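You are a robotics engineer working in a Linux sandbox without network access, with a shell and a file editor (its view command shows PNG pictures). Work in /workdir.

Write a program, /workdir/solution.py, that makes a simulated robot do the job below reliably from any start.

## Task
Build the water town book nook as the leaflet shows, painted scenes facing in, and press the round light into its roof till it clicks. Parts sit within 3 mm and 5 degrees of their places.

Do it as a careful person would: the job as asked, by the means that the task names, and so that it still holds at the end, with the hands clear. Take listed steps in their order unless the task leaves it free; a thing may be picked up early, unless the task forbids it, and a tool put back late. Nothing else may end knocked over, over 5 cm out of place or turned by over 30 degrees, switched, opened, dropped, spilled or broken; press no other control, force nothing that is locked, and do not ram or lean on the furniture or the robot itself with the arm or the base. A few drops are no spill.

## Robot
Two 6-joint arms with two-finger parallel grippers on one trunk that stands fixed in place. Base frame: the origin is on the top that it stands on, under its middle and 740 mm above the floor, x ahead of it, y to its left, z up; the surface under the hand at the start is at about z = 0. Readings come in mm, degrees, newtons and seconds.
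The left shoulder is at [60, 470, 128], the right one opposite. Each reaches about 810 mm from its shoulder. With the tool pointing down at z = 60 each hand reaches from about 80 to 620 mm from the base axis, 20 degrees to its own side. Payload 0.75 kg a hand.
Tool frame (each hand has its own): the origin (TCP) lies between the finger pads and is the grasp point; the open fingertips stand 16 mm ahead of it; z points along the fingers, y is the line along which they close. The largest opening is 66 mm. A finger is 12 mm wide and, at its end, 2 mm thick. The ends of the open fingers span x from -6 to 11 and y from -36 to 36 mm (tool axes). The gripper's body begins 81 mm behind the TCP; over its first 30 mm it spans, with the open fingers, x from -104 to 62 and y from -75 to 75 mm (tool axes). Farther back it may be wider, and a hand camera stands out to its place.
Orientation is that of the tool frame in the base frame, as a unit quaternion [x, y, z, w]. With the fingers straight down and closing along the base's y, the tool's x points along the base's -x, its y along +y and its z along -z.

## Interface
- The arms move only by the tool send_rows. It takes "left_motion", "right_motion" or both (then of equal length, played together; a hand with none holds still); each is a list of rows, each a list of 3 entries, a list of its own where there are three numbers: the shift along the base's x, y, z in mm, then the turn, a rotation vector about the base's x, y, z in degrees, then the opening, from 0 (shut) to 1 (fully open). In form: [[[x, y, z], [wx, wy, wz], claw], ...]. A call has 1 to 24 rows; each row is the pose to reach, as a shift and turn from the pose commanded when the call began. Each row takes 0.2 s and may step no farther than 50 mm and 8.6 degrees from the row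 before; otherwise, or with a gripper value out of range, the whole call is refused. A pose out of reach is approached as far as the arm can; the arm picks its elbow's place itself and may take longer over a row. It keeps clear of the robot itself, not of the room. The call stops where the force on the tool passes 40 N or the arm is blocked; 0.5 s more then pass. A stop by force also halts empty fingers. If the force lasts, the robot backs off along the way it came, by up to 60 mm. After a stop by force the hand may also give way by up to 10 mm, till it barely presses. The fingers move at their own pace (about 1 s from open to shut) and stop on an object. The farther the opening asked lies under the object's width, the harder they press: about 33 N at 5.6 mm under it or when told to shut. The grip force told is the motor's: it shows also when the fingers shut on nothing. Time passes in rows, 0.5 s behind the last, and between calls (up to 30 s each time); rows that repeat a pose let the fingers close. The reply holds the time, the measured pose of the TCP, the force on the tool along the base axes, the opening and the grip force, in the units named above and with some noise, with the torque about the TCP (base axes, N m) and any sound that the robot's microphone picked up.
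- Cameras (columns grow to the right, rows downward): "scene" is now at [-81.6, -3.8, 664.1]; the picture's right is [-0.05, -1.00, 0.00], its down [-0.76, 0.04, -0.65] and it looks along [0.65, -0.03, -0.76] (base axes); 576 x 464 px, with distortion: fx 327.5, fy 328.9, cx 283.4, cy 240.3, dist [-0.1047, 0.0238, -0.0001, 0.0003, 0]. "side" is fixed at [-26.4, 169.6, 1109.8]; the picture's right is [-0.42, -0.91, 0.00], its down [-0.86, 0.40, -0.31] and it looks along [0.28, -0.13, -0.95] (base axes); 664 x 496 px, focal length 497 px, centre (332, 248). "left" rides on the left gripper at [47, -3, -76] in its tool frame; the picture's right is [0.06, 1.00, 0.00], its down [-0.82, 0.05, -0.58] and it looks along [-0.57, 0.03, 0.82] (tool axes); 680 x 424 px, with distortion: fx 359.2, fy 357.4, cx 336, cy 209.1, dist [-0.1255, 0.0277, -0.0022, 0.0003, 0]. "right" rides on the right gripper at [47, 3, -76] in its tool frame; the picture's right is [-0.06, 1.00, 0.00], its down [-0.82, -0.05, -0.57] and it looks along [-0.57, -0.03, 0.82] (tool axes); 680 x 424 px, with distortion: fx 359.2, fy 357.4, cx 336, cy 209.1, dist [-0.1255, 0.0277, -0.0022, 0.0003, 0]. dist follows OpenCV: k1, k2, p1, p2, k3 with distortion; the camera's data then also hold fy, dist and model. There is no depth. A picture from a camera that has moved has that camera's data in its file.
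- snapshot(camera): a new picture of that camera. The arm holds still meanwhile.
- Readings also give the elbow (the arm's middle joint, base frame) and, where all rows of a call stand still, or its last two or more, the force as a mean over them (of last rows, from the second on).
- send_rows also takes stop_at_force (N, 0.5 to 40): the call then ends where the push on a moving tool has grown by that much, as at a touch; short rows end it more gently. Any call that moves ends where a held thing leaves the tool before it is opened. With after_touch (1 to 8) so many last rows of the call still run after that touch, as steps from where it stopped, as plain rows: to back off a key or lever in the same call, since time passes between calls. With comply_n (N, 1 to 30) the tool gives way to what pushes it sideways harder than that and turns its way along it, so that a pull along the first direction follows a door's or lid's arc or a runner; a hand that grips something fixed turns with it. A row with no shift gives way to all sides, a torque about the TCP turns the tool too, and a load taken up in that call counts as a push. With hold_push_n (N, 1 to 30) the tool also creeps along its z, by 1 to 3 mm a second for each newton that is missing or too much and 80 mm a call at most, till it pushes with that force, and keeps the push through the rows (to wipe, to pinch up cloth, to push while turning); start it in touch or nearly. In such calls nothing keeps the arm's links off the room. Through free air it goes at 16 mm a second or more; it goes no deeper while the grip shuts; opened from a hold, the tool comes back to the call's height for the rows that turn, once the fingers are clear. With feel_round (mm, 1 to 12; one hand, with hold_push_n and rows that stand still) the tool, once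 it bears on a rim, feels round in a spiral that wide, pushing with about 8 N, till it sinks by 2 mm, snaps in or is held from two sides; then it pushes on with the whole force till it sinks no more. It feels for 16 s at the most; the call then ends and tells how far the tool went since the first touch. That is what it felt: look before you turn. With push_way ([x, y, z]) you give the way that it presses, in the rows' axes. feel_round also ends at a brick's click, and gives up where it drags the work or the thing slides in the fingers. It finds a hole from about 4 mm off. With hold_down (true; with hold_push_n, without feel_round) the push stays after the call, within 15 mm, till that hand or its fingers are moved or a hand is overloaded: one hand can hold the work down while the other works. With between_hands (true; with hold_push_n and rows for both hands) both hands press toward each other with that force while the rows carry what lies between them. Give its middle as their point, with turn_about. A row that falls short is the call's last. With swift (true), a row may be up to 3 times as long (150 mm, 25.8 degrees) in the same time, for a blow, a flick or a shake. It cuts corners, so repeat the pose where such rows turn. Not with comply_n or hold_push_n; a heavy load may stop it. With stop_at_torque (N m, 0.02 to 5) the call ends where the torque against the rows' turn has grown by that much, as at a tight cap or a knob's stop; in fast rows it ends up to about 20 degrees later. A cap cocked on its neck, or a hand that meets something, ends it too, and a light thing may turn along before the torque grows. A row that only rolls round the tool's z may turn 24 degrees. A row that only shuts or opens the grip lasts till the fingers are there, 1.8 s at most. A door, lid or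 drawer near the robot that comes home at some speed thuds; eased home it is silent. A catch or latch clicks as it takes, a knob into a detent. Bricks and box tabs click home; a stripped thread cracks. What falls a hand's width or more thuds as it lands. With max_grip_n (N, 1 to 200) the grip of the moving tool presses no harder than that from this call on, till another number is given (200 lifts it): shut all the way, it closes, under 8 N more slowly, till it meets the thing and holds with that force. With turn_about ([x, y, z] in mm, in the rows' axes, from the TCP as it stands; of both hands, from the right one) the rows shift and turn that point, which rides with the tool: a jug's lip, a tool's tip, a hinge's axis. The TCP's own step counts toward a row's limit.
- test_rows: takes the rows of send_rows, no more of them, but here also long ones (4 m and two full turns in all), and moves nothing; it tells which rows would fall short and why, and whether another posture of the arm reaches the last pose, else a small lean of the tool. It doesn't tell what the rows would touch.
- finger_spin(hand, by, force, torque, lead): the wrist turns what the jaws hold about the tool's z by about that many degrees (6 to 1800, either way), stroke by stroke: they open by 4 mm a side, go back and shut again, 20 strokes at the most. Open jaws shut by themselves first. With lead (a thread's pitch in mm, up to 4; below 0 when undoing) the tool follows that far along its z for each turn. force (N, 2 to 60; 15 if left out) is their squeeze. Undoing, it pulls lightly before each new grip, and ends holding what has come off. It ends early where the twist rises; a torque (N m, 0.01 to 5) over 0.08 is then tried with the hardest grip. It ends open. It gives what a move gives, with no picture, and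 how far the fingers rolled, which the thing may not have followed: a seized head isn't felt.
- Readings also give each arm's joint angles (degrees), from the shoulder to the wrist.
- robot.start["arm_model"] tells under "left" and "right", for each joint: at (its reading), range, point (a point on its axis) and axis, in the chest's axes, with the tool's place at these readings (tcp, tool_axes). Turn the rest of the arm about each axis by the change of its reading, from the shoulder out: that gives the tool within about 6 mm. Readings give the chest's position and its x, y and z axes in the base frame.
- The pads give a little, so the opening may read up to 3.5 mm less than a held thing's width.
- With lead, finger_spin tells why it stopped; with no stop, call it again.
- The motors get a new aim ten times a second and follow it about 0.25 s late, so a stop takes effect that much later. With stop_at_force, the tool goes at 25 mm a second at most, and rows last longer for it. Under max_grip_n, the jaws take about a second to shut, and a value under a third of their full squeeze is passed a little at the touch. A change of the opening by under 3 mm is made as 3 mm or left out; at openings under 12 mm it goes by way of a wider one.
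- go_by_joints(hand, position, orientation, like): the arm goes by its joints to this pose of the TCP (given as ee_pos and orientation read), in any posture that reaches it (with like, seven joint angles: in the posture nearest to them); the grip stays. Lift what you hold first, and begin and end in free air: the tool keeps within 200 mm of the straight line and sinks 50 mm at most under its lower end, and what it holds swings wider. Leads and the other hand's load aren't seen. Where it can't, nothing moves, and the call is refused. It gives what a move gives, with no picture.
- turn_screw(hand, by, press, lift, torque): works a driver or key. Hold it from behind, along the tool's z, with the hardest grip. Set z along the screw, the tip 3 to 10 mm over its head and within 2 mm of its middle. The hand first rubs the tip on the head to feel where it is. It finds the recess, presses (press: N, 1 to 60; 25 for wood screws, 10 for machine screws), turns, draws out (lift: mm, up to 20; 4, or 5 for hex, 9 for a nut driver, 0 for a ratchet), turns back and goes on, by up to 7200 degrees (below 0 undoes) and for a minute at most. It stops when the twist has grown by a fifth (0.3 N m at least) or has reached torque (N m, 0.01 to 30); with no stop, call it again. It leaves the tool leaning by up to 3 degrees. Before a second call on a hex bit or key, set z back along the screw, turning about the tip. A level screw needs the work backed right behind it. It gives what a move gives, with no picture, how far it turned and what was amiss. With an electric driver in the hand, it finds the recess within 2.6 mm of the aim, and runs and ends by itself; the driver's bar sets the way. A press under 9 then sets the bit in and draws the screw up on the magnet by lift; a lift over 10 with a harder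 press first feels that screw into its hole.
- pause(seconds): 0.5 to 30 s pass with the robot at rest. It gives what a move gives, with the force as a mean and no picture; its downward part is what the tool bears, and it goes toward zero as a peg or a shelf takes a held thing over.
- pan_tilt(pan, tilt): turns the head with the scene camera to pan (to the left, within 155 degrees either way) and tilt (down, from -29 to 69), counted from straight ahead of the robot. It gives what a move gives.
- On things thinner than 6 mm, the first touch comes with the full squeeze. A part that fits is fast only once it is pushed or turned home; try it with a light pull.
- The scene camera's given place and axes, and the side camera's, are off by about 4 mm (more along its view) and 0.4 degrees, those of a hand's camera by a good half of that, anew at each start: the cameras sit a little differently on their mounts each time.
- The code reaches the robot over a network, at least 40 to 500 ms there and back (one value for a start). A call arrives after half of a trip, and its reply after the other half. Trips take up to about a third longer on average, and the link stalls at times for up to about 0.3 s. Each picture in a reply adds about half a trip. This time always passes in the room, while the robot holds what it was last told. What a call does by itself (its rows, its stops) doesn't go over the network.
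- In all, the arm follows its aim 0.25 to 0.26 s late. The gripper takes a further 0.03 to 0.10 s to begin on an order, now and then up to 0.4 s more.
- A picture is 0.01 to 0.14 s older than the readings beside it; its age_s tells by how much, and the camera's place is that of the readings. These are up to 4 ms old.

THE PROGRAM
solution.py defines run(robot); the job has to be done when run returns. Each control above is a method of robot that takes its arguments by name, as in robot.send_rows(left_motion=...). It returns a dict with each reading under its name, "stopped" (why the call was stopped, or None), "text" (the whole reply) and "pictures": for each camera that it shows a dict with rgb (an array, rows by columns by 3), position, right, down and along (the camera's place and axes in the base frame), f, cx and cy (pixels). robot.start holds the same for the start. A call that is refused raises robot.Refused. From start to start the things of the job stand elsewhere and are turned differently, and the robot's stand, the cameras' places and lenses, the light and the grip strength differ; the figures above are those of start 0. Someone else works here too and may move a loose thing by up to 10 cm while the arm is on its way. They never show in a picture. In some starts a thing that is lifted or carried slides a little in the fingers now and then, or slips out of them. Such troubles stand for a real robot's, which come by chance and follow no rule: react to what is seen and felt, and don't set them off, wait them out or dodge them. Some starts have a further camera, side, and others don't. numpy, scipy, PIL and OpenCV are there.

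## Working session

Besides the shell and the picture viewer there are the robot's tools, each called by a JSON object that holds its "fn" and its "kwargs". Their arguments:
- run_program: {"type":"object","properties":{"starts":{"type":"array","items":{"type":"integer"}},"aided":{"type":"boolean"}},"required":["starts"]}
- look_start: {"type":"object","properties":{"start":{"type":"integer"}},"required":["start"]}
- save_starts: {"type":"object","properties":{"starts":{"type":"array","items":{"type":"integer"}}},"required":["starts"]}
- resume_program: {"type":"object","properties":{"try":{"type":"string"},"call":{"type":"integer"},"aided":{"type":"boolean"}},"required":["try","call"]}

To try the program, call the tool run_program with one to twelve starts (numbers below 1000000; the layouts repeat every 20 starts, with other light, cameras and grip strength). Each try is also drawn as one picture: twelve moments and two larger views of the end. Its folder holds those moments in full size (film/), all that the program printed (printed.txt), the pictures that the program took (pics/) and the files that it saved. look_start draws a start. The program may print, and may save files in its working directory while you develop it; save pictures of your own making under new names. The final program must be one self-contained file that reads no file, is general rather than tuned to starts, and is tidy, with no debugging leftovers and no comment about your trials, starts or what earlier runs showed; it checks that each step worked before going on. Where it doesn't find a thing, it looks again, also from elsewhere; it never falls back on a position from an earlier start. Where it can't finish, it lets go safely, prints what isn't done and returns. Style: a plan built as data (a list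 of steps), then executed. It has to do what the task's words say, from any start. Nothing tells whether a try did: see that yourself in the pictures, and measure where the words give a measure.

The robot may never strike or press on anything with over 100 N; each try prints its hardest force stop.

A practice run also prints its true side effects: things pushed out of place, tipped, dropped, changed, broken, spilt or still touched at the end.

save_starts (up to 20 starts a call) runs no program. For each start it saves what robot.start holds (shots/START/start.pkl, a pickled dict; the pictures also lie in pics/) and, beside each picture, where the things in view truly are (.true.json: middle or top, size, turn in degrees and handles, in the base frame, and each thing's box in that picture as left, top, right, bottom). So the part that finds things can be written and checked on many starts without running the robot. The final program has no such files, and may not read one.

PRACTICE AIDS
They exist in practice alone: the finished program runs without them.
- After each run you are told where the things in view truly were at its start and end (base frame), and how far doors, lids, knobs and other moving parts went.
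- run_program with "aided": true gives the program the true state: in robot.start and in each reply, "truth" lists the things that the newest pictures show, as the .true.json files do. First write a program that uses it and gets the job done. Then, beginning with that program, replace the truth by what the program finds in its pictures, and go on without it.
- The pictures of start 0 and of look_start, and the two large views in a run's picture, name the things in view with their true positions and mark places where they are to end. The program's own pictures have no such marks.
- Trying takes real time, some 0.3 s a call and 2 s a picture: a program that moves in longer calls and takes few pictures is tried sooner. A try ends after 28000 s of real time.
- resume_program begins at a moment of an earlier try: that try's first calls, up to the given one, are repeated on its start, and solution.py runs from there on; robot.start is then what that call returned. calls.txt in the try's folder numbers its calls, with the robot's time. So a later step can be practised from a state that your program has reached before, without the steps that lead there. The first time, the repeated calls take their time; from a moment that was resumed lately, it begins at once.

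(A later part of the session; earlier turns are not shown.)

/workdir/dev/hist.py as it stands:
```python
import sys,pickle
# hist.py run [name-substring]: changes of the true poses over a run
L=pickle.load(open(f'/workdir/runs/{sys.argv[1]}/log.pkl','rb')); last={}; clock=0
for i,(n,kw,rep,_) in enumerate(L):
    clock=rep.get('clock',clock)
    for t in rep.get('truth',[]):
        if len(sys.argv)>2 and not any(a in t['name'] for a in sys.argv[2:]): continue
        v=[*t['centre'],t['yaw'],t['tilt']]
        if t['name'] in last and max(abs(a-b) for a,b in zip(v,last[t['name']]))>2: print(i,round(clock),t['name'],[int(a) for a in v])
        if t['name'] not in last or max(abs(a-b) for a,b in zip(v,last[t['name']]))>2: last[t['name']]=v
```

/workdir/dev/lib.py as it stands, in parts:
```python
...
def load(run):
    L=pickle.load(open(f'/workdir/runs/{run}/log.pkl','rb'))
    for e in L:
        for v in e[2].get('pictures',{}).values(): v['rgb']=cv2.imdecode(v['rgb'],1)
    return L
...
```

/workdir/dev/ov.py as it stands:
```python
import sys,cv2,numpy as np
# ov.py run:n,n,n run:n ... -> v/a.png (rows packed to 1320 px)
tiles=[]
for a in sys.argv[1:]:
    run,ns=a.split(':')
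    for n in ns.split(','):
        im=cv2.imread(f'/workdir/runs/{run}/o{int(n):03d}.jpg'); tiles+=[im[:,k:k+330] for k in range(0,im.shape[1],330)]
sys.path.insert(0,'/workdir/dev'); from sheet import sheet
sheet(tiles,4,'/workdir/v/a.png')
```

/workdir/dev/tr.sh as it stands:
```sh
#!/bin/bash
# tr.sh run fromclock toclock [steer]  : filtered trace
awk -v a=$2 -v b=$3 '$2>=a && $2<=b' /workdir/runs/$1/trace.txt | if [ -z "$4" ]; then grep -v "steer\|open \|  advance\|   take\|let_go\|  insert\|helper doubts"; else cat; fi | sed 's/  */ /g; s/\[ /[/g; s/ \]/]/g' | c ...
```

View /workdir/runs/011_start7/film.png

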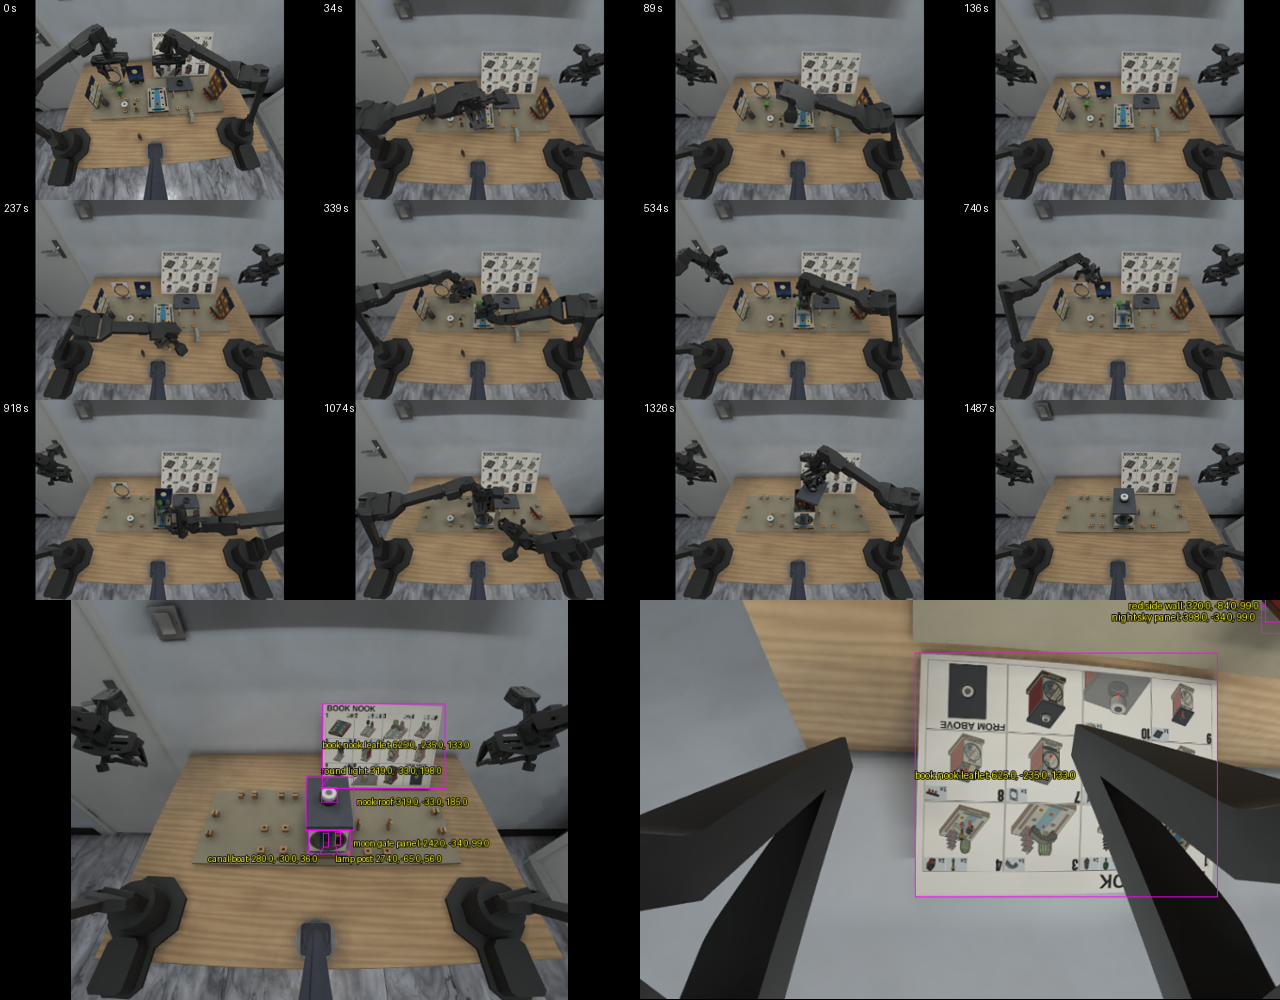

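```bash
cd /workdir
cp -r src src_011; grep -n "move \|TROUBLE\|CHECK\|DIVE\|REPLY" runs/011_start8/trace.txt | cut -c1-150 | head -70
```

```text
8:  68  219.7 move tree left cost 6.1 lean 90 [164. 155.  16.]
27:  95  298.1 move tree right cost 5.0 lean 60 final
55: 134  367.8   DIVE tree 0 True q3 65
61: 140  376.4 CHECK tree placed [ 0.2 -0.3  0.2] [-0.8 -0.7  0.8]
64: 143  389.2 move pagoda left cost 2.5 lean 20 final
92: 188  475.9   DIVE pagoda 0 True q3 67
98: 194  484.4 TROUBLE in check the pagoda is not to be seen in its place
103: 241  636.9 TROUBLE in find_again the pagoda is not to be found
108: 283  773.4 TROUBLE in find_again the pagoda is not to be found
113: 322  897.5 TROUBLE in find_again the pagoda is not to be found
118: 363 1040.8 TROUBLE in find_again the pagoda is not to be found
123: 410 1195.0 TROUBLE in find_again the pagoda is not to be found
128: 447 1306.2 TROUBLE in find_again the pagoda is not to be found
134: 449 1316.0 move bridge right cost 2.4 lean 10 final
155: 485 1380.8   DIVE bridge 0 True q3 62
161: 491 1389.1 CHECK bridge placed [ 0.1 -0.2  0.1] [ 0.1 -0.2  0.2]
164: 495 1403.2 move boat left cost 2.8 lean 10 final
183: 529 1472.1   DIVE boat 0 False q3 78
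192: 539 1484.5   DIVE boat 0 True q3 77
198: 545 1492.9 CHECK boat placed [ 0.1 -0.4 -0.6] [-0.4  0.2  0.2]
201: 549 1512.1 move lamp left cost 2.2 lean 10 final
227: 590 1584.4   DIVE lamp 0 True q3 69
233: 596 1592.9 CHECK lamp placed [ 0.2 -0.4  0.2] [-0.1 -0.1  0. ]
236: 599 1608.8 move sky left cost 2.5 lean 20 final
267: 643 1690.6   DIVE sky 0 False q3 35
275: 651 1703.2   DIVE sky 0 False q3 35
288: 669 1740.2   DIVE sky 0 False q3 39
300: 683 1760.6   DIVE sky 0 False q3 39
313: 700 1794.4 TROUBLE in dive the left arm cannot go straight there
316: 701 1795.8 TROUBLE in run the left arm finds no free way
319: 702 1797.2 TROUBLE in run the left arm finds no free way
322: 703 1798.5 TROUBLE in run the left arm finds no free way
325: 704 1799.9 TROUBLE in run the left arm finds no free way
328: 705 1801.3 TROUBLE in run the left arm finds no free way
331: 706 1802.6 TROUBLE in run the left arm finds no free way
```

```bash
cd /workdir && dev/tr.sh 011_start8 385 490 s; python dev/hist.py 011_start8 pagoda plinth sky
```

```text
 143 389.2 move pagoda left cost 2.5 lean 20 final
 146 398.2 locate o18 0.86 [1. -0.2 -2.3] [-0.2 -0.7 -0.2]
 149 401.7 locate o19 0.89 [0. 0.3 -1.] [0.4 0.1 0.1]
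 150 404.3 steer l [5. 2.5 -13.2] [0.4 0.1 0.1] -> [-0.9 0.1 -0.] [-0.3 -0.3 -0.1] F [-1.4 1.6 1.4]
 151 406.1 steer l [1.8 1.1 -7.5] [-0.3 -0.3 -0.1] -> [0.9 -0.1 1.3] [-0.1 0.4 0.4] F [3.4 -5.4 0.3]
 152 407.4 steer l [0.9 -0.1 1.3] [-0.1 0.4 0.4] -> [-1.4 -1.2 0.3] [-0.3 1.3 -0.1] F [2.8 -3.4 -0.4]
 153 408.8 steer l [-1.4 -1.2 0.3] [-0.3 1.3 -0.1] -> [-1.2 -1. 0.2] [-0.4 1.4 -0.1] F [1.8 -1. -0.6]
 154 410.5 open l 0 -> 22.6
 161 438.4 helper az -53 el 54 d 203
 164 439.7 study o20 [0.62 0.83] tip [-1. 2.5 33.9] [2.2 0.7 -1.5] ERR [0.6 -0.4 2.8] -0 slip [3.4 -0.5 -5.] [-0.5 -2.1 1.4] cam [1.5, 1.4]
 165 442.2 steer l [1. -2.5 -11.9] [-2.2 -0.7 1.5] -> [1.1 -1.5 1.3] [-0.3 0. -0.2] F [6.3 -7.9 0.2]
 166 443.6 steer l [1.1 -1.5 1.3] [-0.3 0. -0.2] -> [-0.7 0.6 0.7] [0.1 0.4 -0.3] F [-0.8 1.2 -0.5]
 167 444.9 steer l [-0.7 0.6 -3.3] [0.1 0.4 -0.3] -> [-0.5 1.3 -2.4] [0.2 0.5 0.1] F [1.3 -1.6 2.9]
 168 446.2 steer l [-0.5 1.3 -2.4] [0.2 0.5 0.1] -> [-0.1 -1.6 3.] [-0.6 0.1 -0.3] F [-1.9 2.4 0.9]
 169 447.6 steer l [-0.1 -1.6 3.] [-0.6 0.1 -0.3] -> [-0. -1.1 2.1] [-0.5 0.1 0.] F [-1.4 0.7 -4.2]
 170 449.0 steer l [-0. -1.1 2.1] [-0.5 0.1 0.] -> [1.2 -0.8 1.2] [-0.4 -0.2 0.1] F [-1.4 1.3 -4.6]
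 174 460.2 helper az -137 el 40 d 221
 176 460.2 study o21 [0.6 0.82] tip [-0.3 -1.9 19.] [-1.8 0.4 1.1] ERR [0. -0.4 1.] 1 slip [-1.7 -0.2 1.5] [0. 1.8 -1.2] cam [0.3, 0.9, 2.1]
 177 462.6 steer l [0.3 1.9 -3.] [1.8 -0.4 -1.1] -> [-0.6 0.3 -1.7] [1.4 0.3 0.4] F [-4.6 3.9 0.2]
 178 463.9 steer l [-0.6 0.3 -1.7] [1.4 0.3 0.4] -> [-0.5 -0.1 -1.] [1.4 0.1 0.3] F [-3.7 5. 0.5]
 179 465.3 steer l [-0.5 -0.1 -1.] [1.4 0.1 0.3] -> [1.8 -0.8 -0.7] [1.2 -0.4 -0.1] F [-0.1 2.4 -1.]
 180 466.7 steer l [1.8 -0.8 -0.7] [1.2 -0.4 -0.1] -> [0.9 0.1 -1.2] [1.4 -0.3 -0.2] F [-1.4 1.2 -2.4]
 181 468.1 steer l [0.9 0.1 -6.2] [1.4 -0.3 -0.2] -> [-1.7 1.8 -2.3] [1.4 -0. -0.2] F [-2.1 1.3 2.]
 182 470.1 bear 6 moved [-1.3 2.2 -8.8] [0.7 0.3 0.1] F [0.8 -0.9 2.] w 22.6
 183 471.4 steer l [-0.5 -0.5 -4.5] [0.8 -0.4 -0.3] -> [-1. 0.5 -1.4] [0.8 -0.3 0.1] F [-2.1 3.1 3.]
 184 472.8 steer l [-1. 0.5 -1.4] [0.8 -0.3 0.1] -> [-0.6 0. -1.3] [0.6 -0.5 0.2] F [1. -0.7 -0.9]
 185 474.7 bear 7 moved [0.1 0.1 -0.] [0. -0. 0.] F [0.1 -0.6 9.1] w 22.6
 188 475.9 study o22 [0.64 0.89] tip [-0.3 1.3 1.8] [0.9 0.6 -0.8] ERR [0.2 -0.5 1.8] 0 slip [1.6 0.1 -0.2] [-0.4 -1.9 0.6] cam [1.1, 1.6]
 188 475.9 DIVE pagoda 0 True q3 67
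 189 478.8 bear 0 moved [-0.4 -0.1 2.] [0.1 0.1 -0.1] F [-6.2 8. -2.5] w 22.6
 189 478.8 let_go
 190 480.4 open l 32 -> 32.6
 191 483.1 check
 194 484.4 study o23 [0.06 0.7] tip [1.6 2.8 3.1] [-0.6 2.9 -0.] ERR [-2.8 33.4 24.] -13 slip [-1.6 2.3 -0.7] [-2.3 -1.7 0.8] cam [0.3, 1.2]
 194 484.4 TROUBLE in check the pagoda is not to be seen in its place
 194 484.4 recover
 194 484.4 advance
 194 484.4 find_again
155 414 red pagoda [367, 130, 91, -72, 1]
156 420 red pagoda [353, 69, 216, 11, 36]
157 425 red pagoda [354, 19, 287, 133, 32]
158 430 red pagoda [371, -12, 100, 178, 1]
164 442 red pagoda [371, -11, 85, -180, 2]
167 446 red pagoda [371, -11, 79, -180, 2]
170 450 red pagoda [371, -11, 82, -180, 2]
173 460 red pagoda [372, -12, 85, -180, 2]
176 463 red pagoda [372, -11, 84, 179, 2]
180 468 red pagoda [373, -12, 79, 179, 2]
181 470 red pagoda [372, -11, 71, 179, 1]
182 471 red pagoda [373, -12, 67, 179, 1]
189 480 red pagoda [376, -13, 71, 180, 6]
190 483 red pagoda [379, -42, 46, 13, 95]
611 1632 night sky panel [475, 151, 120, -90, 1]
612 1636 night sky panel [406, 15, 134, -90, 1]
617 1645 red pagoda [376, -43, 55, -167, 69]
617 1645 night sky panel [408, 14, 124, -90, 1]
622 1653 red pagoda [375, -44, 55, -170, 68]
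622 1653 night sky panel [408, 16, 121, -89, 3]
624 1656 night sky panel [407, 13, 120, -89, 4]
626 1660 red pagoda [374, -47, 55, -170, 69]
631 1671 red pagoda [374, -49, 62, -172, 55]
631 1671 night sky panel [406, 10, 116, -89, 6]
636 1681 red pagoda [332, -70, 24, 102, 95]
636 1681 night sky panel [397, 9, 113, -91, 4]
649 1702 night sky panel [396, 8, 110, -90, 5]
650 1703 night sky panel [394, 10, 113, -90, 5]
651 1705 night sky panel [386, 2, 116, -91, 7]
662 1730 night sky panel [397, 13, 115, -90, 4]
665 1734 night sky panel [397, 12, 111, -90, 4]
667 1738 night sky panel [397, 15, 109, -90, 6]
668 1740 night sky panel [397, 16, 112, -90, 6]
669 1742 night sky panel [398, 8, 115, -90, 8]
673 1748 night sky panel [398, 8, 110, -90, 7]
682 1761 night sky panel [397, 10, 116, -90, 9]
684 1764 night sky panel [397, 7, 116, -90, 8]
694 1786 night sky panel [392, 15, 114, -90, 1]
696 1789 night sky panel [389, 16, 114, -91, 2]
697 1791 night sky panel [392, 16, 113, -91, 1]
```

```bash
cd /workdir && python - <<'E'
import pickle,numpy as np
L=pickle.load(open('runs/011_start8/log.pkl','rb'))
for i in range(183,192):
    n,kw,r,_=L[i]
    if 'left_ee_pos' in r: print(i,n,r['clock'],r['left_ee_pos'],r['left_wrist_force'],r['left_gripper_width'],r['left_grip_force'],r.get('heard'),[ (t['centre'],t['tilt']) for t in r.get('truth',[]) if 'pagoda' in t['name']])
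    else: print(i,n,kw)
E
python dev/ov.py 011_start8:19,20,21,22,23; for s in 1 2 5 6 7; do echo; dev/tr.sh 011_start$s 0 2000 s | awk '/move pagoda/{f=1} /move bridge/{f=0} f' | grep "move\|open\|bear 0\|study\|CHECK"; done
```

```text
183 send_rows 472.8 [377.1, -1.6, 98.6] [1.0, -0.7, -0.9] 22.6 33.2 None [([372.0, -12.0, 67.0], 1)]
184 send_rows 474.7 [377.2, -1.5, 98.6] [0.1, -0.6, 9.1] 22.6 32.9 None [([372.0, -11.0, 67.0], 1)]
185 pause 475.9 [377.1, -1.5, 98.6] [-0.3, -1.1, 7.5] 22.6 33.0 None [([372.0, -11.0, 67.0], 1)]
186 snapshot {'camera': 'right'}
187 snapshot {'camera': 'left'}
188 send_rows 478.8 [376.8, -1.7, 100.6] [-6.2, 8.0, -2.5] 22.6 33.0 None [([372.0, -12.0, 69.0], 1)]
189 send_rows 480.4 [379.0, -4.0, 101.0] [4.2, -4.7, 0.7] 32.6 0.0 None [([376.0, -13.0, 71.0], 6)]
190 send_rows 483.1 [377.9, 14.9, 147.0] [-0.8, -0.4, -5.2] 32.6 0.1 None [([379.0, -42.0, 46.0], 95)]
191 pause 484.4 [378.0, 14.6, 147.8] [-1.1, -0.8, -4.5] 32.6 0.1 None [([379.0, -42.0, 46.0], 95)]

 109 264.5 move pagoda left cost 4.4 lean 30 final
 119 283.8 open l 0 -> 24.0
 130 314.4 study o15 [0.72 0.8] tip [0.7 11.2 27.1] [8.1 -0.4 -0.] ERR [0.4 0.2 0.6] -0 slip [-0.5 -0.8 4.9] [0.5 -8.1 0.4] cam [1.5, 2.5]
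 141 330.1 study o16 [0.67 0.85] tip [0.5 0.5 16.9] [-0.1 -0.6 0.9] ERR [-0. 0.6 0.9] -0 slip [-0.1 0.6 1.5] [0.2 -0.6 -0.2] cam [2.3, 2.2, 1.2]
 147 338.8 bear 6 moved [-2. 6.3 -11.4] [1.4 0.8 -0.3] F [-1.8 0.2 1.3] w 23.8
 150 343.5 bear 7 moved [-1. 0.9 -1.1] [0.1 0.2 -0.1] F [-0.1 -0.5 8.1] w 24.0
 153 344.6 study o17 [0.64 0.84] tip [-0.1 0.3 0.3] [-0.5 -0.5 0.] ERR [-0.6 0.7 0.3] 1 slip [0.2 0.2 1.7] [0.3 0.4 0.2] cam [2.1, 1.9]
 154 347.0 bear 0 moved [-0.4 0.8 0.2] [0.2 0. -0.2] F [-2.3 2.9 -2.9] w 24.0
 155 349.2 open l 32 -> 31.9
 159 353.0 study o18 [0.71 0.83] tip [0.1 0.1 0.7] [-0.2 -0.2 -0.7] ERR [-0.1 0.3 0.7] 0 slip [1. 0.6 0.2] [-0.3 0.1 -0.6] cam [2.1, 1.9]
 159 353.0 CHECK pagoda placed [-0.1 0.1 0.7] [0.2 -0.2 -0.7]

 145 377.7 move pagoda right cost 3.0 lean 30 final
 156 397.8 open r 0 -> 26.9
 164 418.1 study o20 [0.68 0.73] tip [-3.5 -1.4 33.8] [-0.2 -0.7 -0.3] ERR [-0.2 -0.3 1.8] -0 slip [0.4 0.5 -2.5] [0.1 -0.8 0.2] cam [1.4, 1.3]
 173 435.0 study o21 [0.63 0.76] tip [1. 1. 18.9] [-0.9 -1.2 -0.1] ERR [0. -0.2 0.9] -0 slip [-1.3 0.2 0.5] [-0.3 0.1 -0.4] cam [1.7, 1.8, 0.8]
 179 445.0 bear 6 moved [-3.8 -0.7 -7.2] [-0.4 0.5 -0.1] F [0.6 1.3 2.5] w 26.9
 182 449.9 bear 7 moved [0.4 -0. -0.3] [0. -0.1 -0.1] F [0.8 2.4 11.8] w 26.9
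 185 451.2 study o22 [0.67 0.77] tip [0.7 0.3 1.] [-0.6 0. -0.3] ERR [-0.3 -0.2 1.] 1 slip [-1.4 -0.3 -0.3] [-1. -0. 0.2] cam [1.3, 0.8]
 186 454.2 bear 0 moved [-0.1 -0.4 0.1] [-0.1 0. -0.] F [-2. -4.1 -1.1] w 26.9
 187 455.8 open r 32 -> 31.6
 191 459.8 study o23 [0.74 0.77] tip [0.2 0.2 0.8] [0.3 0.6 -0.9] ERR [-0.3 -0.1 0.8] 0 slip [-0.4 0.2 -0.3] [0.9 0.6 -0.5] cam [1.0, 1.4]
 191 459.8 CHECK pagoda placed [0.2 0.2 0.8] [0.3 0.6 -0.9]

 160 400.2 move pagoda left cost 3.0 lean 30 final
 171 420.4 open l 0 -> 23.1
 180 446.9 study o24 [0.66 0.83] tip [1. 0.9 36.9] [-0.9 0.1 0.8] ERR [0.1 0.7 0.9] 1 slip [0.8 -0.1 -2.1] [0.2 0.7 -0.6] cam [1.9, 0.4]
 187 457.2 study o25 [0.68 0.86] tip [-0.1 0.3 16.9] [0.2 1. -0.9] ERR [0.8 1.1 0.9] 0 slip [0.5 0.5 0.9] [-1. -0.9 0.5] cam [1.7, 1.2, 1.4]
 189 460.8 bear 6 moved [-0.2 2. -3.5] [0.4 0.2 -0.1] F [-4.2 5.4 5.1] w 22.8
 190 462.6 bear 8 moved [-0.7 3.1 -9.1] [0.9 0.8 -0.] F [3.9 -5.3 7.4] w 22.8
 193 467.3 bear 7 moved [-0.1 0.3 -0.1] [-0. 0.2 -0.] F [-3.8 5. 8.] w 22.8
 196 468.4 study o26 [0.65 0.88] tip [0.2 0.5 1.1] [1. 0.5 -0.8] ERR [0.6 0.7 1.] -1 slip [0.4 0.5 0.8] [-0.1 0.1 0.7] cam [1.3, 1.2]
 197 470.7 bear 0 moved [-0.3 0.2 0.1] [-0. -0. -0.] F [-0.4 1.4 -1.2] w 22.8
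 198 472.2 open l 32 -> 32.0
 202 475.9 study o27 [0.76 0.84] tip [-0.3 -0.6 1.1] [-0.7 0.2 -0.7] ERR [0.8 1.1 1.1] -1 slip [1.3 -0.2 -0.] [0.3 -1.7 0.1] cam [1.0, 0.6]
 202 475.9 CHECK pagoda placed [0.6 -0.3 1.1] [-0.2 -0.7 -0.7]

 161 431.9 move pagoda left cost 3.2 lean 30 final
 170 450.1 open l 0 -> 23.8
 181 479.4 study o20 [0.64 0.86] tip [-1.5 0.6 34.3] [0.8 0. 0.2] ERR [-0.5 2.9 -1.7] 0 slip [1. 0.3 -0.3] [0.4 -0.9 0.1] cam [0.5, 1.3]
 188 487.3 study o21 [0.51 0.82] tip [-0.6 -0. 15.9] [1.2 -0.3 0.2] ERR [-0.8 3. -2.2] 0 slip [-0.1 -0.1 0.7] [0. -0.3 -0.1] cam [0.8, 1.4, 0.9]
 190 490.7 bear 6 moved [-3.3 4.9 -11.7] [1.3 0.8 -0.1] F [2.5 -3.2 3.5] w 23.8
 193 495.1 bear 7 moved [-0.2 0.9 -0.5] [0.2 0.2 0.] F [4.3 -5. 11.7] w 23.8
 196 496.2 study o22 [0.58 0.8] tip [-0.7 -1.1 -1.8] [0.8 0.1 0.3] ERR [-0.6 1.2 -2.8] 0 slip [0.6 -0.3 2.1] [0.1 1.7 0.1] cam [1.1, 1.9]
 197 498.4 bear 0 moved [0.3 0.8 -0.] [0.2 0.1 0.2] F [-3.1 5. -1.6] w 23.8
 198 499.6 open l 32 -> 31.6
 202 503.5 study o23 [0.77 0.81] tip [0.3 -0. -0.] [-0.5 -0.3 0.3] ERR [-0. 0.4 -0.] 0 slip [-0.3 0.7 1.8] [0.5 -1.5 -0.3] cam [2.4, 0.4]
 202 503.5 CHECK pagoda placed [0. 0.3 -0.] [0.3 -0.5 0.3]

 142 362.3 move pagoda left cost 3.5 lean 30 final
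 151 378.9 open l 0 -> 22.3
 161 409.3 study o20 [0.69 0.85] tip [1.2 -0.1 35.9] [-1. -0.6 0.7] ERR [-0.3 -0.1 0.9] -0 slip [0.2 0.4 -1.1] [1. 1. -0.1] cam [1.5, 0.3]
 171 427.9 study o21 [0.66 0.85] tip [-0.1 -0.4 17.7] [-0.7 -0. -0.3] ERR [-0.2 1.3 0.7] -0 slip [-1. 0.8 0.5] [-0.1 0.1 0.1] cam [1.5, 0.7, 1.2]
 177 436.6 bear 6 moved [-1.4 4.7 -8.2] [0.9 0.6 0.] F [-2.2 3.3 4.9] w 22.3
 179 439.8 bear 7 moved [-0.2 0.5 0.] [0.1 0. -0.2] F [0.3 -0.2 10.4] w 22.3
 182 440.9 study o22 [0.56 0.82] tip [0.1 -0.2 -0.1] [-2. 0. -0.] ERR [-0.8 2.6 -0.1] -0 slip [-2.8 0.7 -0.3] [0.8 1.5 -0.2] cam [0.3, 0.9]
 183 443.5 bear 0 moved [-0.1 0.2 -0.] [0.2 -0. -0.] F [-1.1 1.9 -1.] w 22.3
 184 444.9 open l 32 -> 32.3
 188 448.7 study o23 [0.78 0.8] tip [0.1 -0.7 1.1] [-1. -0. -0.8] ERR [0.1 0.1 1.1] 0 slip [0.8 0.1 1.2] [0.1 0.9 -0.8] cam [1.0, 0.8]
 188 448.7 CHECK pagoda placed [0.7 0.1 1.1] [0. -1. -0.8]
```

View /workdir/v/a.png

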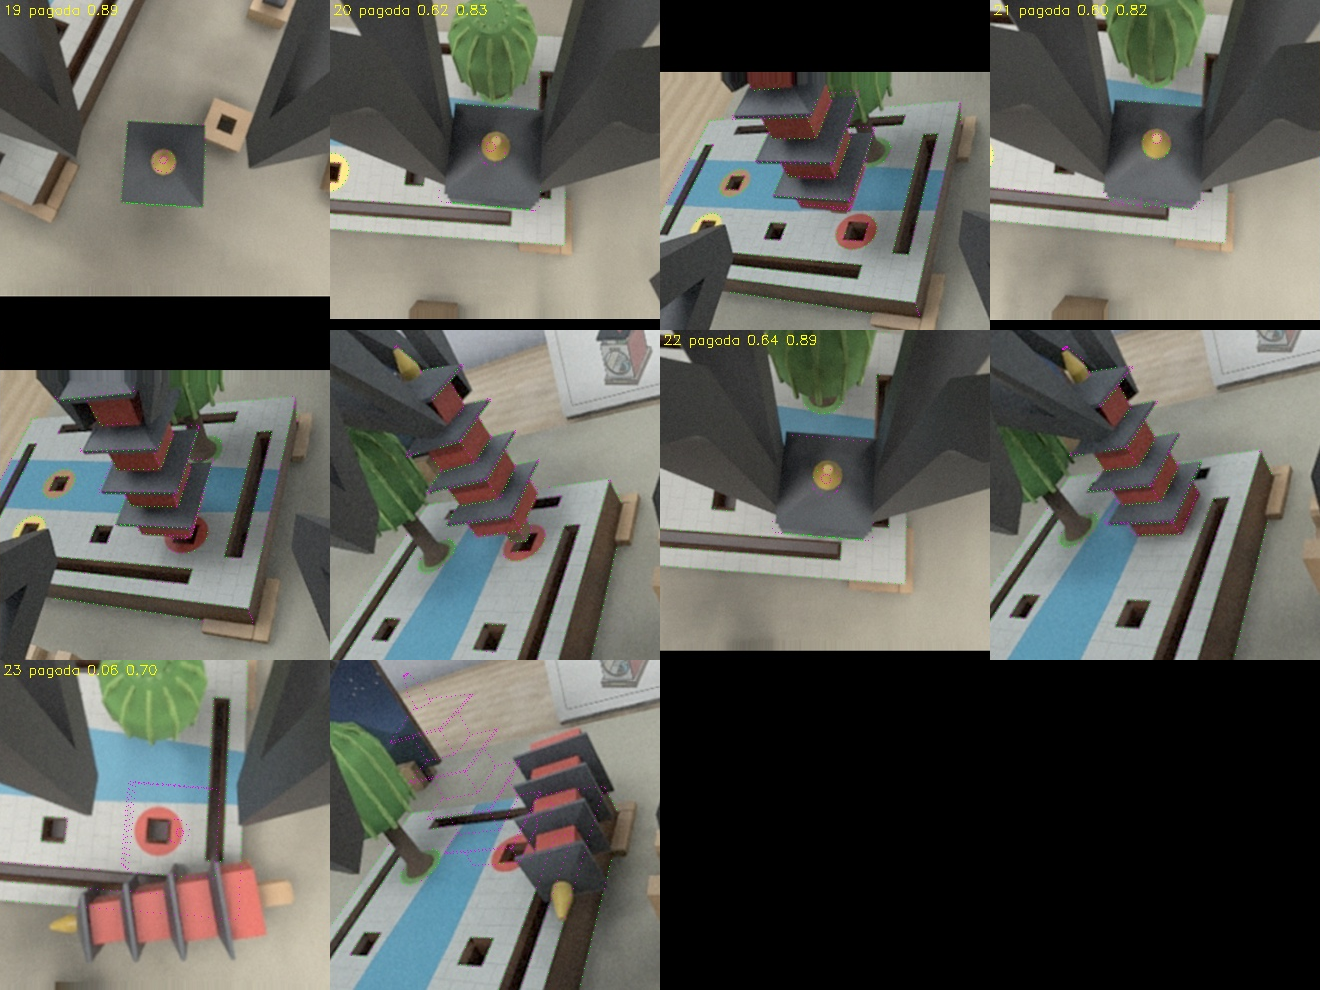

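```bash
cd /workdir && dev/tr.sh 011_start1 0 2000 | awk '/move red wall/{f=1} f' | grep -v "bear\|helper\|locate" | head -70; python dev/hist.py 011_start1 beam "red side" | tail -42
```

```text
 437 852.7 move red wall right cost 2.4 lean 10 final
 453 880.1 study o52 [0.72 0.64] tip [-7.7 -8.2 34.9] [-0.1 0.1 0.2] ERR [-0.6 -0. -0.1] 0 slip [0.1 0.3 -0.5] [0.1 0.1 -0.] cam [0.7, 0.7]
 466 898.7 study o53 [0.67 0.59] tip [-0.3 -0.1 18.3] [1. -0.8 0.1] ERR [-0.5 0.4 -0.7] 0 slip [-0.1 0.4 -0.4] [-0.4 -0.2 0.1] cam [0.6, 0.7, 0.3]
 478 912.8 study o54 [0.73 0.32] tip [-0.1 -0. 0.5] [-0.5 -0.1 -0.1] ERR [-0.3 0.7 0.5] -0 slip [0.2 0.6 -1.1] [-0.4 -0.8 0.1] cam [0.3, 0.4]
 478 912.8 TROUBLE in dive the cameras do not make out the held red wall
 478 912.8 recover
 481 918.6 find_again
 513 1010.6 found 12 views; missing []
 515 1023.0 move red wall right cost 1.6 lean 10 final
 534 1059.9 study o57 [0.78 0.65] tip [-9.9 -7.9 32.4] [0.5 0.9 0.1] ERR [0.4 0.5 0.4] 0 slip [0.4 0.8 1.] [0.6 -1.2 0.1] cam [0.7, 0.5]
 548 1084.0 study o58 [0.72 0.57] tip [-0.2 -1.7 16.8] [-0.3 -0.4 0.1] ERR [0.2 0.7 0.8] 0 slip [0.3 0. 0.2] [-0.2 -0. -0.1] cam [0.4, 1.2, 1.0]
 560 1098.0 study o59 [0.71 0.44] tip [0. 0.4 0.] [-0.4 0.2 -0.1] ERR [0.3 1. 0.] -0 slip [-0.1 -0.1 0.4] [0. -0.5 0.1] cam [0.5, 0.3]
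 560 1098.0 DIVE red wall 0 True q3 77
 564 1105.6 check
 567 1106.7 study o60 [0.84 0.52] tip [0.2 0.4 0.2] [-0.2 -0.1 0.] ERR [0.1 0.6 0.2] 0 slip [-0. -0.1 -0.2] [-0. -0.2 0.1] cam [0.2, 0.8]
 567 1106.7 CHECK red wall placed [-0.4 0.2 0.2] [0.1 -0.2 0.]
 571 1123.9 move gate left cost 2.7 lean 20 final
 588 1155.0 study o63 [0.63 0.6] tip [-7.1 0.6 35.5] [0.1 -0.2 0.3] ERR [-0.4 -0.6 0.5] 0 slip [0.6 0.1 -1.2] [-0.2 0.1 0.1] cam [0.3, 0.5]
 598 1167.6 study o64 [0.62 0.61] tip [0.2 -0.9 18.2] [0. -0.6 -0.2] ERR [-0.6 0. 0.2] -0 slip [0.1 -0.3 -0.2] [0. 0. 0.1] cam [0.2, 0.8, 0.4]
 610 1181.7 study o65 [0.62 0.55] tip [-0.1 0.4 0.5] [0.1 -0.6 -0.1] ERR [0.1 -0.8 0.5] -0 slip [-0.2 0.2 0.3] [0.2 -0.1 -0.] cam [0.7, 0.3]
 610 1181.7 DIVE gate 0 True q3 71
 614 1189.3 check
 617 1190.5 study o66 [0.6 0.53] tip [-0.1 -0.3 0.3] [0.2 -0.1 0.1] ERR [-0.3 -0.6 0.3] 0 slip [-0. 1. -0.9] [0.4 -0. 0.3] cam [0.5, 0.2]
 617 1190.5 CHECK gate placed [-0.1 -0.3 0.3] [0.2 -0.1 0.1]
 617 1190.5 inspect
 624 1209.7 study o67 [0.6 0.8] tip [0.1 0.1 -0.] [0. 0. 0.] ERR [0. 0. 0.] 0 slip cam [0.9, 0.4] lean [-0.2, -0.1, -0.3, 0.0]
 624 1209.7 CHECK green wall placed [0. 0.2 0.1] [-0. -0.1 0.1]
 624 1209.7 CHECK red wall placed [-0. 0. 0.] [-0. -0.1 -0.]
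 625 1213.8 move beam right cost 2.4 lean 10 final
 644 1249.6 study o70 [0.68 0.63] tip [-0.1 -2. 27.6] [1.4 0.2 -0.] ERR [-0.2 0.5 -0.4] -0 slip [2.7 1.3 6.4] [-0.6 -0.9 0.2] cam [1.2, 1.0] lean [0.2, -0.3]
 652 1265.3 study o71 [0.68 0.53] tip [-0.7 -0.2 15.8] [0.4 1.2 0.2] ERR [0.3 -0.3 0.7] 0 slip [-0.6 0.6 0.4] [-0.1 -0. -0.1] cam [1.7, 0.4, 0.5] lean [-0.2, 0.1]
 661 1275.5 study o72 [0.63 0.35] tip [0.1 -1. 0.] [-0.3 -0. -0.] ERR [-0. 0.5 0.] -0 slip [-1.3 0.3 1.3] [0.1 0.3 0.1] cam [1.0, 0.4] lean [3.8, -1.2]
 661 1275.5 TROUBLE in dive the cameras do not make out the held beam
 661 1275.5 recover
 664 1281.5 find_again
 674 1306.9 found 4 views; missing []
 675 1312.4 move beam right cost 1.8 lean 10 final
 690 1337.0 study o75 [0.66 0.54] tip [0.4 -1. -0.2] [-0.3 -0.2 -0.3] ERR [0.3 0. -0.2] -0 slip [0. -0.5 -1.1] [0.2 0.8 0.2] cam [0.9, 0.2] lean [2.2, 0.2]
 693 1343.9 check
 696 1345.0 study o76 [0.65 0.6] tip [0.3 -0.6 0.1] [-0.3 -0.4 -0.5] ERR [0.4 -0.3 0.1] -0 slip [-0.2 -0.8 0.2] [-0. 0.2 -0.2] cam [0.2, 1.1] lean [2.4, -0.3]
 696 1345.0 CHECK beam placed [-0.5 0.7 0.1] [0.3 0.4 -0.5]
 696 1345.0 inspect
 704 1368.3 study o77 [0.47 0.81] tip [0. -1.3 -0.] [0. 0. 0.] ERR [0. 0. 0.] 0 slip cam [0.2, 0.7] lean [0.1, 2.4, -0.7, -0.2]
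 704 1368.3 CHECK sky placed [0.1 0.2 -0.1] [-0. -0. 0.]
 704 1368.3 CHECK green wall loose [0. -0. 0.] [0. 0.8 -0.1]
 704 1368.3 CHECK red wall placed [-0. 0. 0.1] [0. -0.2 -0.1]
 704 1368.3 CHECK gate placed [0. -0. 0.] [-0. -0.1 0.]
 706 1375.1 move green wall left cost 3.2 lean 20 final
 723 1404.5 study o80 [0.67 0.39] tip [0.2 4.3 0.7] [1. -0. -0.1] ERR [0.1 2. 0.7] -0 slip [-0.2 0.3 0.3] [1.7 0.1 0.6] cam [0.5, 0.7]
 723 1404.5 TROUBLE in run the cameras do not make out the held green wall
 723 1404.5 recover
 726 1410.3 find_again
 734 1424.7 found 4 views; missing []
 736 1435.4 move green wall left cost 3.2 lean 20 final
 754 1467.1 study o83 [0.68 0.68] tip [1.3 5.3 0.3] [1.5 -0.3 -0.2] ERR [-0.1 3.1 0.3] -0 slip [0.1 1. 0.7] [2.1 0.8 0.8] cam [0.8, 1.0]
 771 1488.1 study o84 [0.71 0.65] tip [3. -6.2 18.6] [-3.4 -2.6 -0.3] ERR [0.3 0.8 0.4] -0 slip [-0.8 0.4 0.3] [-2.5 2. -0.5] cam [1.3, 1.0, 1.0]
 778 1498.4 DIVE green wall 0 False q3 61
 783 1505.6 DIVE green wall 0 False q3 60
 791 1520.5 study o85 [0.74 0.62] tip [-0.8 -1.5 19.7] [-0.2 0.4 -0.1] ERR [-0.3 0.7 -0.3] -0 slip [-0.2 0.9 -0.] [-0.2 -0.2 0.1] cam [1.2, 1.2, 0.8]
 803 1534.7 study o86 [0.76 0.6] tip [-2.2 1.8 -0.8] [1.2 0.8 -0.1] ERR [-2.1 1.1 -0.8] -0 slip [-0.7 0.6 0.2] [0.1 0. 0.2] cam [0.3, 0.5]
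 803 1534.7 DIVE green wall 0 True q3 61
 809 1544.7 check
 812 1545.8 study o87 [0.89 0.57] tip [-0.8 0. -0.1] [0.1 0.2 -0.1] ERR [-0.5 -0.2 -0.1] -0 slip [-0.6 0.1 0.1] [0.1 -0.1 0.] cam [0.3, 0.6]
 812 1545.8 CHECK green wall placed [0. 0.8 -0.1] [0.2 -0.1 -0.1]
 815 1560.6 move roof right cost 3.7 lean 10 final
 830 1589.9 study o90 [0.9 0.69] tip [-0.3 -1. 29.8] [0.3 -0.1 0.2] ERR [-0.2 0.2 -0.3] 0 slip [0.2 0.1 0.2] [0. -0.2 -0.1] cam [1.5, 0.8] lean [7.1, 0.4, 0.0, -6.8]
 837 1599.2 study o91 [0.9 0.68] tip [0.2 -1.3 13.2] [-0.3 0.3 -0.1] ERR [0.2 -0.3 0.] -0 slip [-0.8 0.8 0.5] [0.1 0.3 -0.] cam [2.1, 0.7, 1.0] lean [7.0, 0.4, 0.0, -6.9]
 841 1605.5 DIVE roof 0 False q3 53
 846 1612.7 DIVE roof 0 False q3 54
 853 1624.8 study o92 [0.89 0.62] tip [-4.1 -1.1 12.6] [-0.1 0.2 -0.1] ERR [-0.4 -0.5 0.6] -0 slip [-1.2 1.5 0.7] [0.3 0.2 -0.] cam [2.1, 1.3, 1.3] lean [7.2, 0.3, 0.0, 0
447 868 red side wall [360, -420, 122, 90, 0]
448 873 red side wall [312, -94, 134, 90, 0]
453 882 red side wall [313, -92, 121, 90, 0]
454 884 red side wall [317, -89, 115, 90, 1]
462 897 red side wall [319, -87, 118, 90, 2]
469 904 red side wall [320, -84, 116, 90, 1]
470 905 red side wall [320, -84, 112, 90, 0]
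471 907 red side wall [319, -85, 105, 90, 0]
472 909 red side wall [320, -84, 100, 90, 1]
527 1047 red side wall [320, -86, 130, 90, 0]
528 1049 red side wall [311, -93, 131, 90, 1]
534 1062 red side wall [312, -94, 121, 90, 0]
535 1063 red side wall [316, -87, 117, 90, 0]
540 1070 red side wall [319, -86, 117, 90, 1]
552 1091 red side wall [319, -84, 110, 90, 0]
553 1092 red side wall [319, -85, 103, 90, 1]
554 1094 red side wall [319, -84, 100, 90, 1]
636 1232 lantern beam [463, -192, 63, -145, 0]
637 1238 lantern beam [361, -82, 335, -106, 23]
638 1240 lantern beam [321, -37, 188, -90, 2]
644 1252 lantern beam [320, -35, 179, -90, 1]
645 1253 lantern beam [320, -35, 176, -90, 1]
652 1267 lantern beam [320, -35, 173, -90, 1]
653 1268 lantern beam [320, -35, 168, -90, 1]
654 1270 lantern beam [319, -38, 160, -90, 2]
655 1271 lantern beam [319, -35, 159, -90, 1]
754 1470 lantern beam [326, -10, 92, 13, 98]
755 1471 lantern beam [321, -8, 71, 4, 86]
758 1475 lantern beam [318, -13, 70, 3, 90]
```

```bash
cd /workdir && dev/tr.sh 011_start1 1620 2000 | grep -v "helper\|locate" | head -60; python dev/ov.py 011_start1:54,72,80,83,76,77; for s in 5 6 7; do echo; python dev/hist.py 011_start$s "sky" | tail -3;  dev/tr.sh 011_start$s 0 2000 | grep "move \(sky\|green\|red\|gate\|beam\|roof\)\|DIVE \(green\|red\)\|inspect"; done
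```

```text
 853 1624.8 study o92 [0.89 0.62] tip [-4.1 -1.1 12.6] [-0.1 0.2 -0.1] ERR [-0.4 -0.5 0.6] -0 slip [-1.2 1.5 0.7] [0.3 0.2 -0.] cam [2.1, 1.3, 1.3] lean [7.2, 0.3, 0.0, 0
 856 1629.9 bear 6 moved [-0.1 -0.4 -0.1] [0.1 -0.1 0.] F [-2. -2.7 5.4] w 49.1
 857 1631.3 DIVE roof 0 False q3 54
 862 1638.0 bear 6 moved [-0.9 -1.2 -3.4] [-0.5 0.4 -0.1] F [-2.1 -4. 4.9] w 49.3
 865 1642.3 bear 7 moved [-0.4 -0.7 -0.2] [-0.2 0.1 -0.] F [-0.5 -2.1 10.] w 49.3
 868 1643.4 study o93 [0.9 0.68] tip [3.6 0. 4.9] [0. 3.6 -0.5] ERR [-0. 0.2 -0.2] 1 slip [-1.7 0.4 -0.1] [-3.3 1.9 0.6] cam [1.7, 1.2] lean [-0.2, 0.4, 0.0, -4.8]
 869 1646.1 DIVE roof 0 False q3 52
 877 1661.2 study o94 [0.89 0.77] tip [2. 0.8 17.6] [0.6 0. -0.1] ERR [-0.4 -0.2 -0.5] -0 slip [-1.1 0.8 0.5] [0.1 -0. -0.] cam [1.8, 1.3, 1.2] lean [0.4, 0.4, 0.0, -7.0]
 883 1670.0 bear 6 moved [-0.6 -1.4 -5.9] [-0.8 0.4 -0.2] F [0.8 -0.1 6.7] w 49.3
 886 1674.3 bear 7 moved [0.5 -0.7 -0.8] [0. 0.2 0.] F [3.1 3.6 11.6] w 49.3
 889 1675.4 study o95 [0.91 0.83] tip [-1.4 0.3 -1.1] [0.1 0. -0.2] ERR [1.1 0.3 -1.] -0 slip [-1.2 1.4 0.1] [0.3 -0.3 -0.1] cam [1.4, 1.5] lean [-0.7, 0.3, 0.0, 1.6]
 889 1675.4 DIVE roof 0 True q3 61
 890 1677.8 bear 0 moved [-0.1 0.2 -0.] [0. 0. -0.] F [0.5 -0.9 -1.4] w 49.3
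 892 1681.8 check
 895 1682.9 study o96 [0.9 0.84] tip [-1.4 0.4 -1.1] [0. 0. -0.2] ERR [0.9 0.4 -1.] -0 slip [-0.1 -0.1 -0.] [-0. -0. -0.1] cam [1.7, 2.0] lean [-0.6, 0.0, 0.0, 1.2]
 895 1682.9 CHECK roof placed [-1.4 0.4 -1.1] [0. 0. -0.2]
 897 1692.8 move light left cost 3.6 lean 20 final
 915 1729.4 study o99 [0.89 0.88] tip [0.5 -0.1 33.2] [1.6 1. -0.] ERR [0.5 0.7 -0.2] 23 slip [-0.9 -0.8 0.] [-1. 1.9 -3.1] cam [1.6, 1.1] lean [-1.2]
 923 1738.7 study o100 [0.85 0.87] tip [-0.1 -0.1 14.9] [-0.2 0.2 -0.] ERR [0.6 0. 0.6] 23 slip [-1. -1.2 0.2] [0.1 -0.1 -0.2] cam [1.4, 0.9, 0.8] lean [-1.4]
 925 1742.3 bear 6 moved [-0.6 1.2 -6.1] [0.9 0.3 0.] F [1.7 -3.4 6.1] w 38.5
 928 1746.6 bear 7 moved [0.1 0.4 -0.3] [0.1 -0.1 0.] F [-1.7 3.3 6.7] w 38.5
 931 1747.7 study o101 [0.76 0.85] tip [-0.5 0.7 2.] [1.1 0.9 0.] ERR [0.4 0.2 0.5] 23 slip [-1. -0.9 -0.1] [0. 0.4 0.] cam [1.3, 1.5] lean [-1.4]
 931 1747.7 DIVE light 0 True q3 52
 932 1750.0 bear 0 moved [0.3 -0.6 0.2] [-0.1 -0.1 0.2] F [1.8 -3.3 0.4] w 38.5
 934 1754.1 check
 937 1755.2 study o102 [0.96 0.86] tip [0.1 -0.1 2.] [-0.1 0.1 0.] ERR [0.7 0.6 -0.5] 23 slip [-0.2 -0.2 -0.2] [-0.7 1.2 -0.4] cam [1.4, 1.4] lean [-1.4]
 937 1755.2 CHECK light placed [-0.2 -0.1 2.] [0.1 0.1 0.]
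 937 1755.2 press
 947 1770.2 bear 6 moved [-0.5 0.5 -0.2] [0.2 0. -0.1] F [-3.8 6.6 4.6] w 24.6
 948 1772.1 bear 11 moved [-0.1 0.4 -0.2] [0.1 -0.1 0.] F [-1.8 1.6 11.3] w 24.6
 949 1773.9 bear 16 moved [-0.4 0.5 0.2] [0.1 0.1 -0.] F [1.3 -2. 15.8] w 24.6
 949 1775.7 REPLY send_rows {'heard': 'snap'}
 950 1775.7 bear 21 moved [0.1 1.4 -0.9] [0.3 0.1 0.1] F [8.8 -15.7 28.] w 24.6
 951 1777.6 bear 0 moved [0.1 0.3 0.4] [0.1 -0.1 0.] F [0.5 0. -0.6] w 24.4
 952 1779.8 check
 955 1780.9 study o104 [0.96 0.86] tip [-0. -0.1 0.8] [0.1 0.1 -0.] ERR [0.4 0.2 0.2] 22 slip [0.1 0. -1.8] [0.2 -0.5 -0.8] cam [1.1, 1.4] lean [-1.6]
 955 1780.9 CHECK light placed [-0.1 0. 0.8] [0.1 -0.1 -0.]
 955 1780.9 recover

682 1329 night sky panel [399, -34, 116, -90, 1]
690 1336 night sky panel [397, -35, 109, -90, 0]
691 1338 night sky panel [397, -35, 100, -90, 1]
 352 750.5 move sky left cost 2.9 lean 30 final
 413 847.5 move green wall left cost 2.6 lean 10 final
 454 911.6 DIVE green wall 0 True q3 53
 465 937.2 move red wall right cost 2.4 lean 10 final
 506 1000.0 DIVE red wall 0 False q3 73
 513 1009.7 DIVE red wall 0 False q3 76
 536 1042.8 DIVE red wall 0 True q3 77
 546 1067.8 move gate left cost 2.7 lean 20 final
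 597 1149.0 inspect
 608 1182.7 move beam right cost 2.4 lean 10 final
 648 1252.9 inspect
 657 1286.7 move sky right cost 1.9 lean 20 final
 708 1367.5 move roof right cost 3.7 lean 10 final
 734 1423.4 inspect
 741 1448.7 move roof right cost 3.7 lean 10 final

380 829 night sky panel [398, -34, 102, -90, 0]
383 834 night sky panel [397, -35, 99, -90, 1]
477 987 night sky panel [400, -35, 99, -90, 2]
 342 764.1 move sky left cost 2.9 lean 30 final
 398 858.3 move green wall left cost 2.7 lean 10 final
 438 916.6 DIVE green wall 0 True q3 50
 447 939.8 move red wall right cost 2.4 lean 10 final
 482 992.8 DIVE red wall 0 False q3 74
 489 1001.9 DIVE red wall 0 False q3 75
 509 1027.9 DIVE red wall 0 True q3 78
 518 1046.1 move gate left cost 2.7 lean 20 final
 563 1121.5 inspect
 571 1147.0 move beam right cost 3.0 lean 10 final
 611 1215.6 inspect
 618 1239.4 move sky right cost 1.9 lean 20 final
 645 1294.7 move roof right cost 3.7 lean 10 final

637 1266 night sky panel [399, -34, 114, -90, 1]
638 1268 night sky panel [399, -33, 110, -90, 1]
640 1272 night sky panel [398, -34, 99, -90, 0]
 335 726.9 move sky left cost 3.0 lean 30 final
 393 825.7 move green wall left cost 2.7 lean 10 final
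 430 890.8 DIVE green wall 0 False q3 48
 442 904.4 DIVE green wall 0 True q3 53
 452 929.8 move red wall right cost 2.4 lean 10 final
 492 986.5 DIVE red wall 0 True q3 78
 501 1005.9 move gate left cost 2.7 lean 20 final
 546 1081.6 inspect
 555 1110.2 move beam right cost 2.7 lean 10 final
 596 1185.4 inspect
 603 1209.5 move sky right cost 1.9 lean 20 final
 657 1300.9 move roof right cost 3.4 lean 10 final
```

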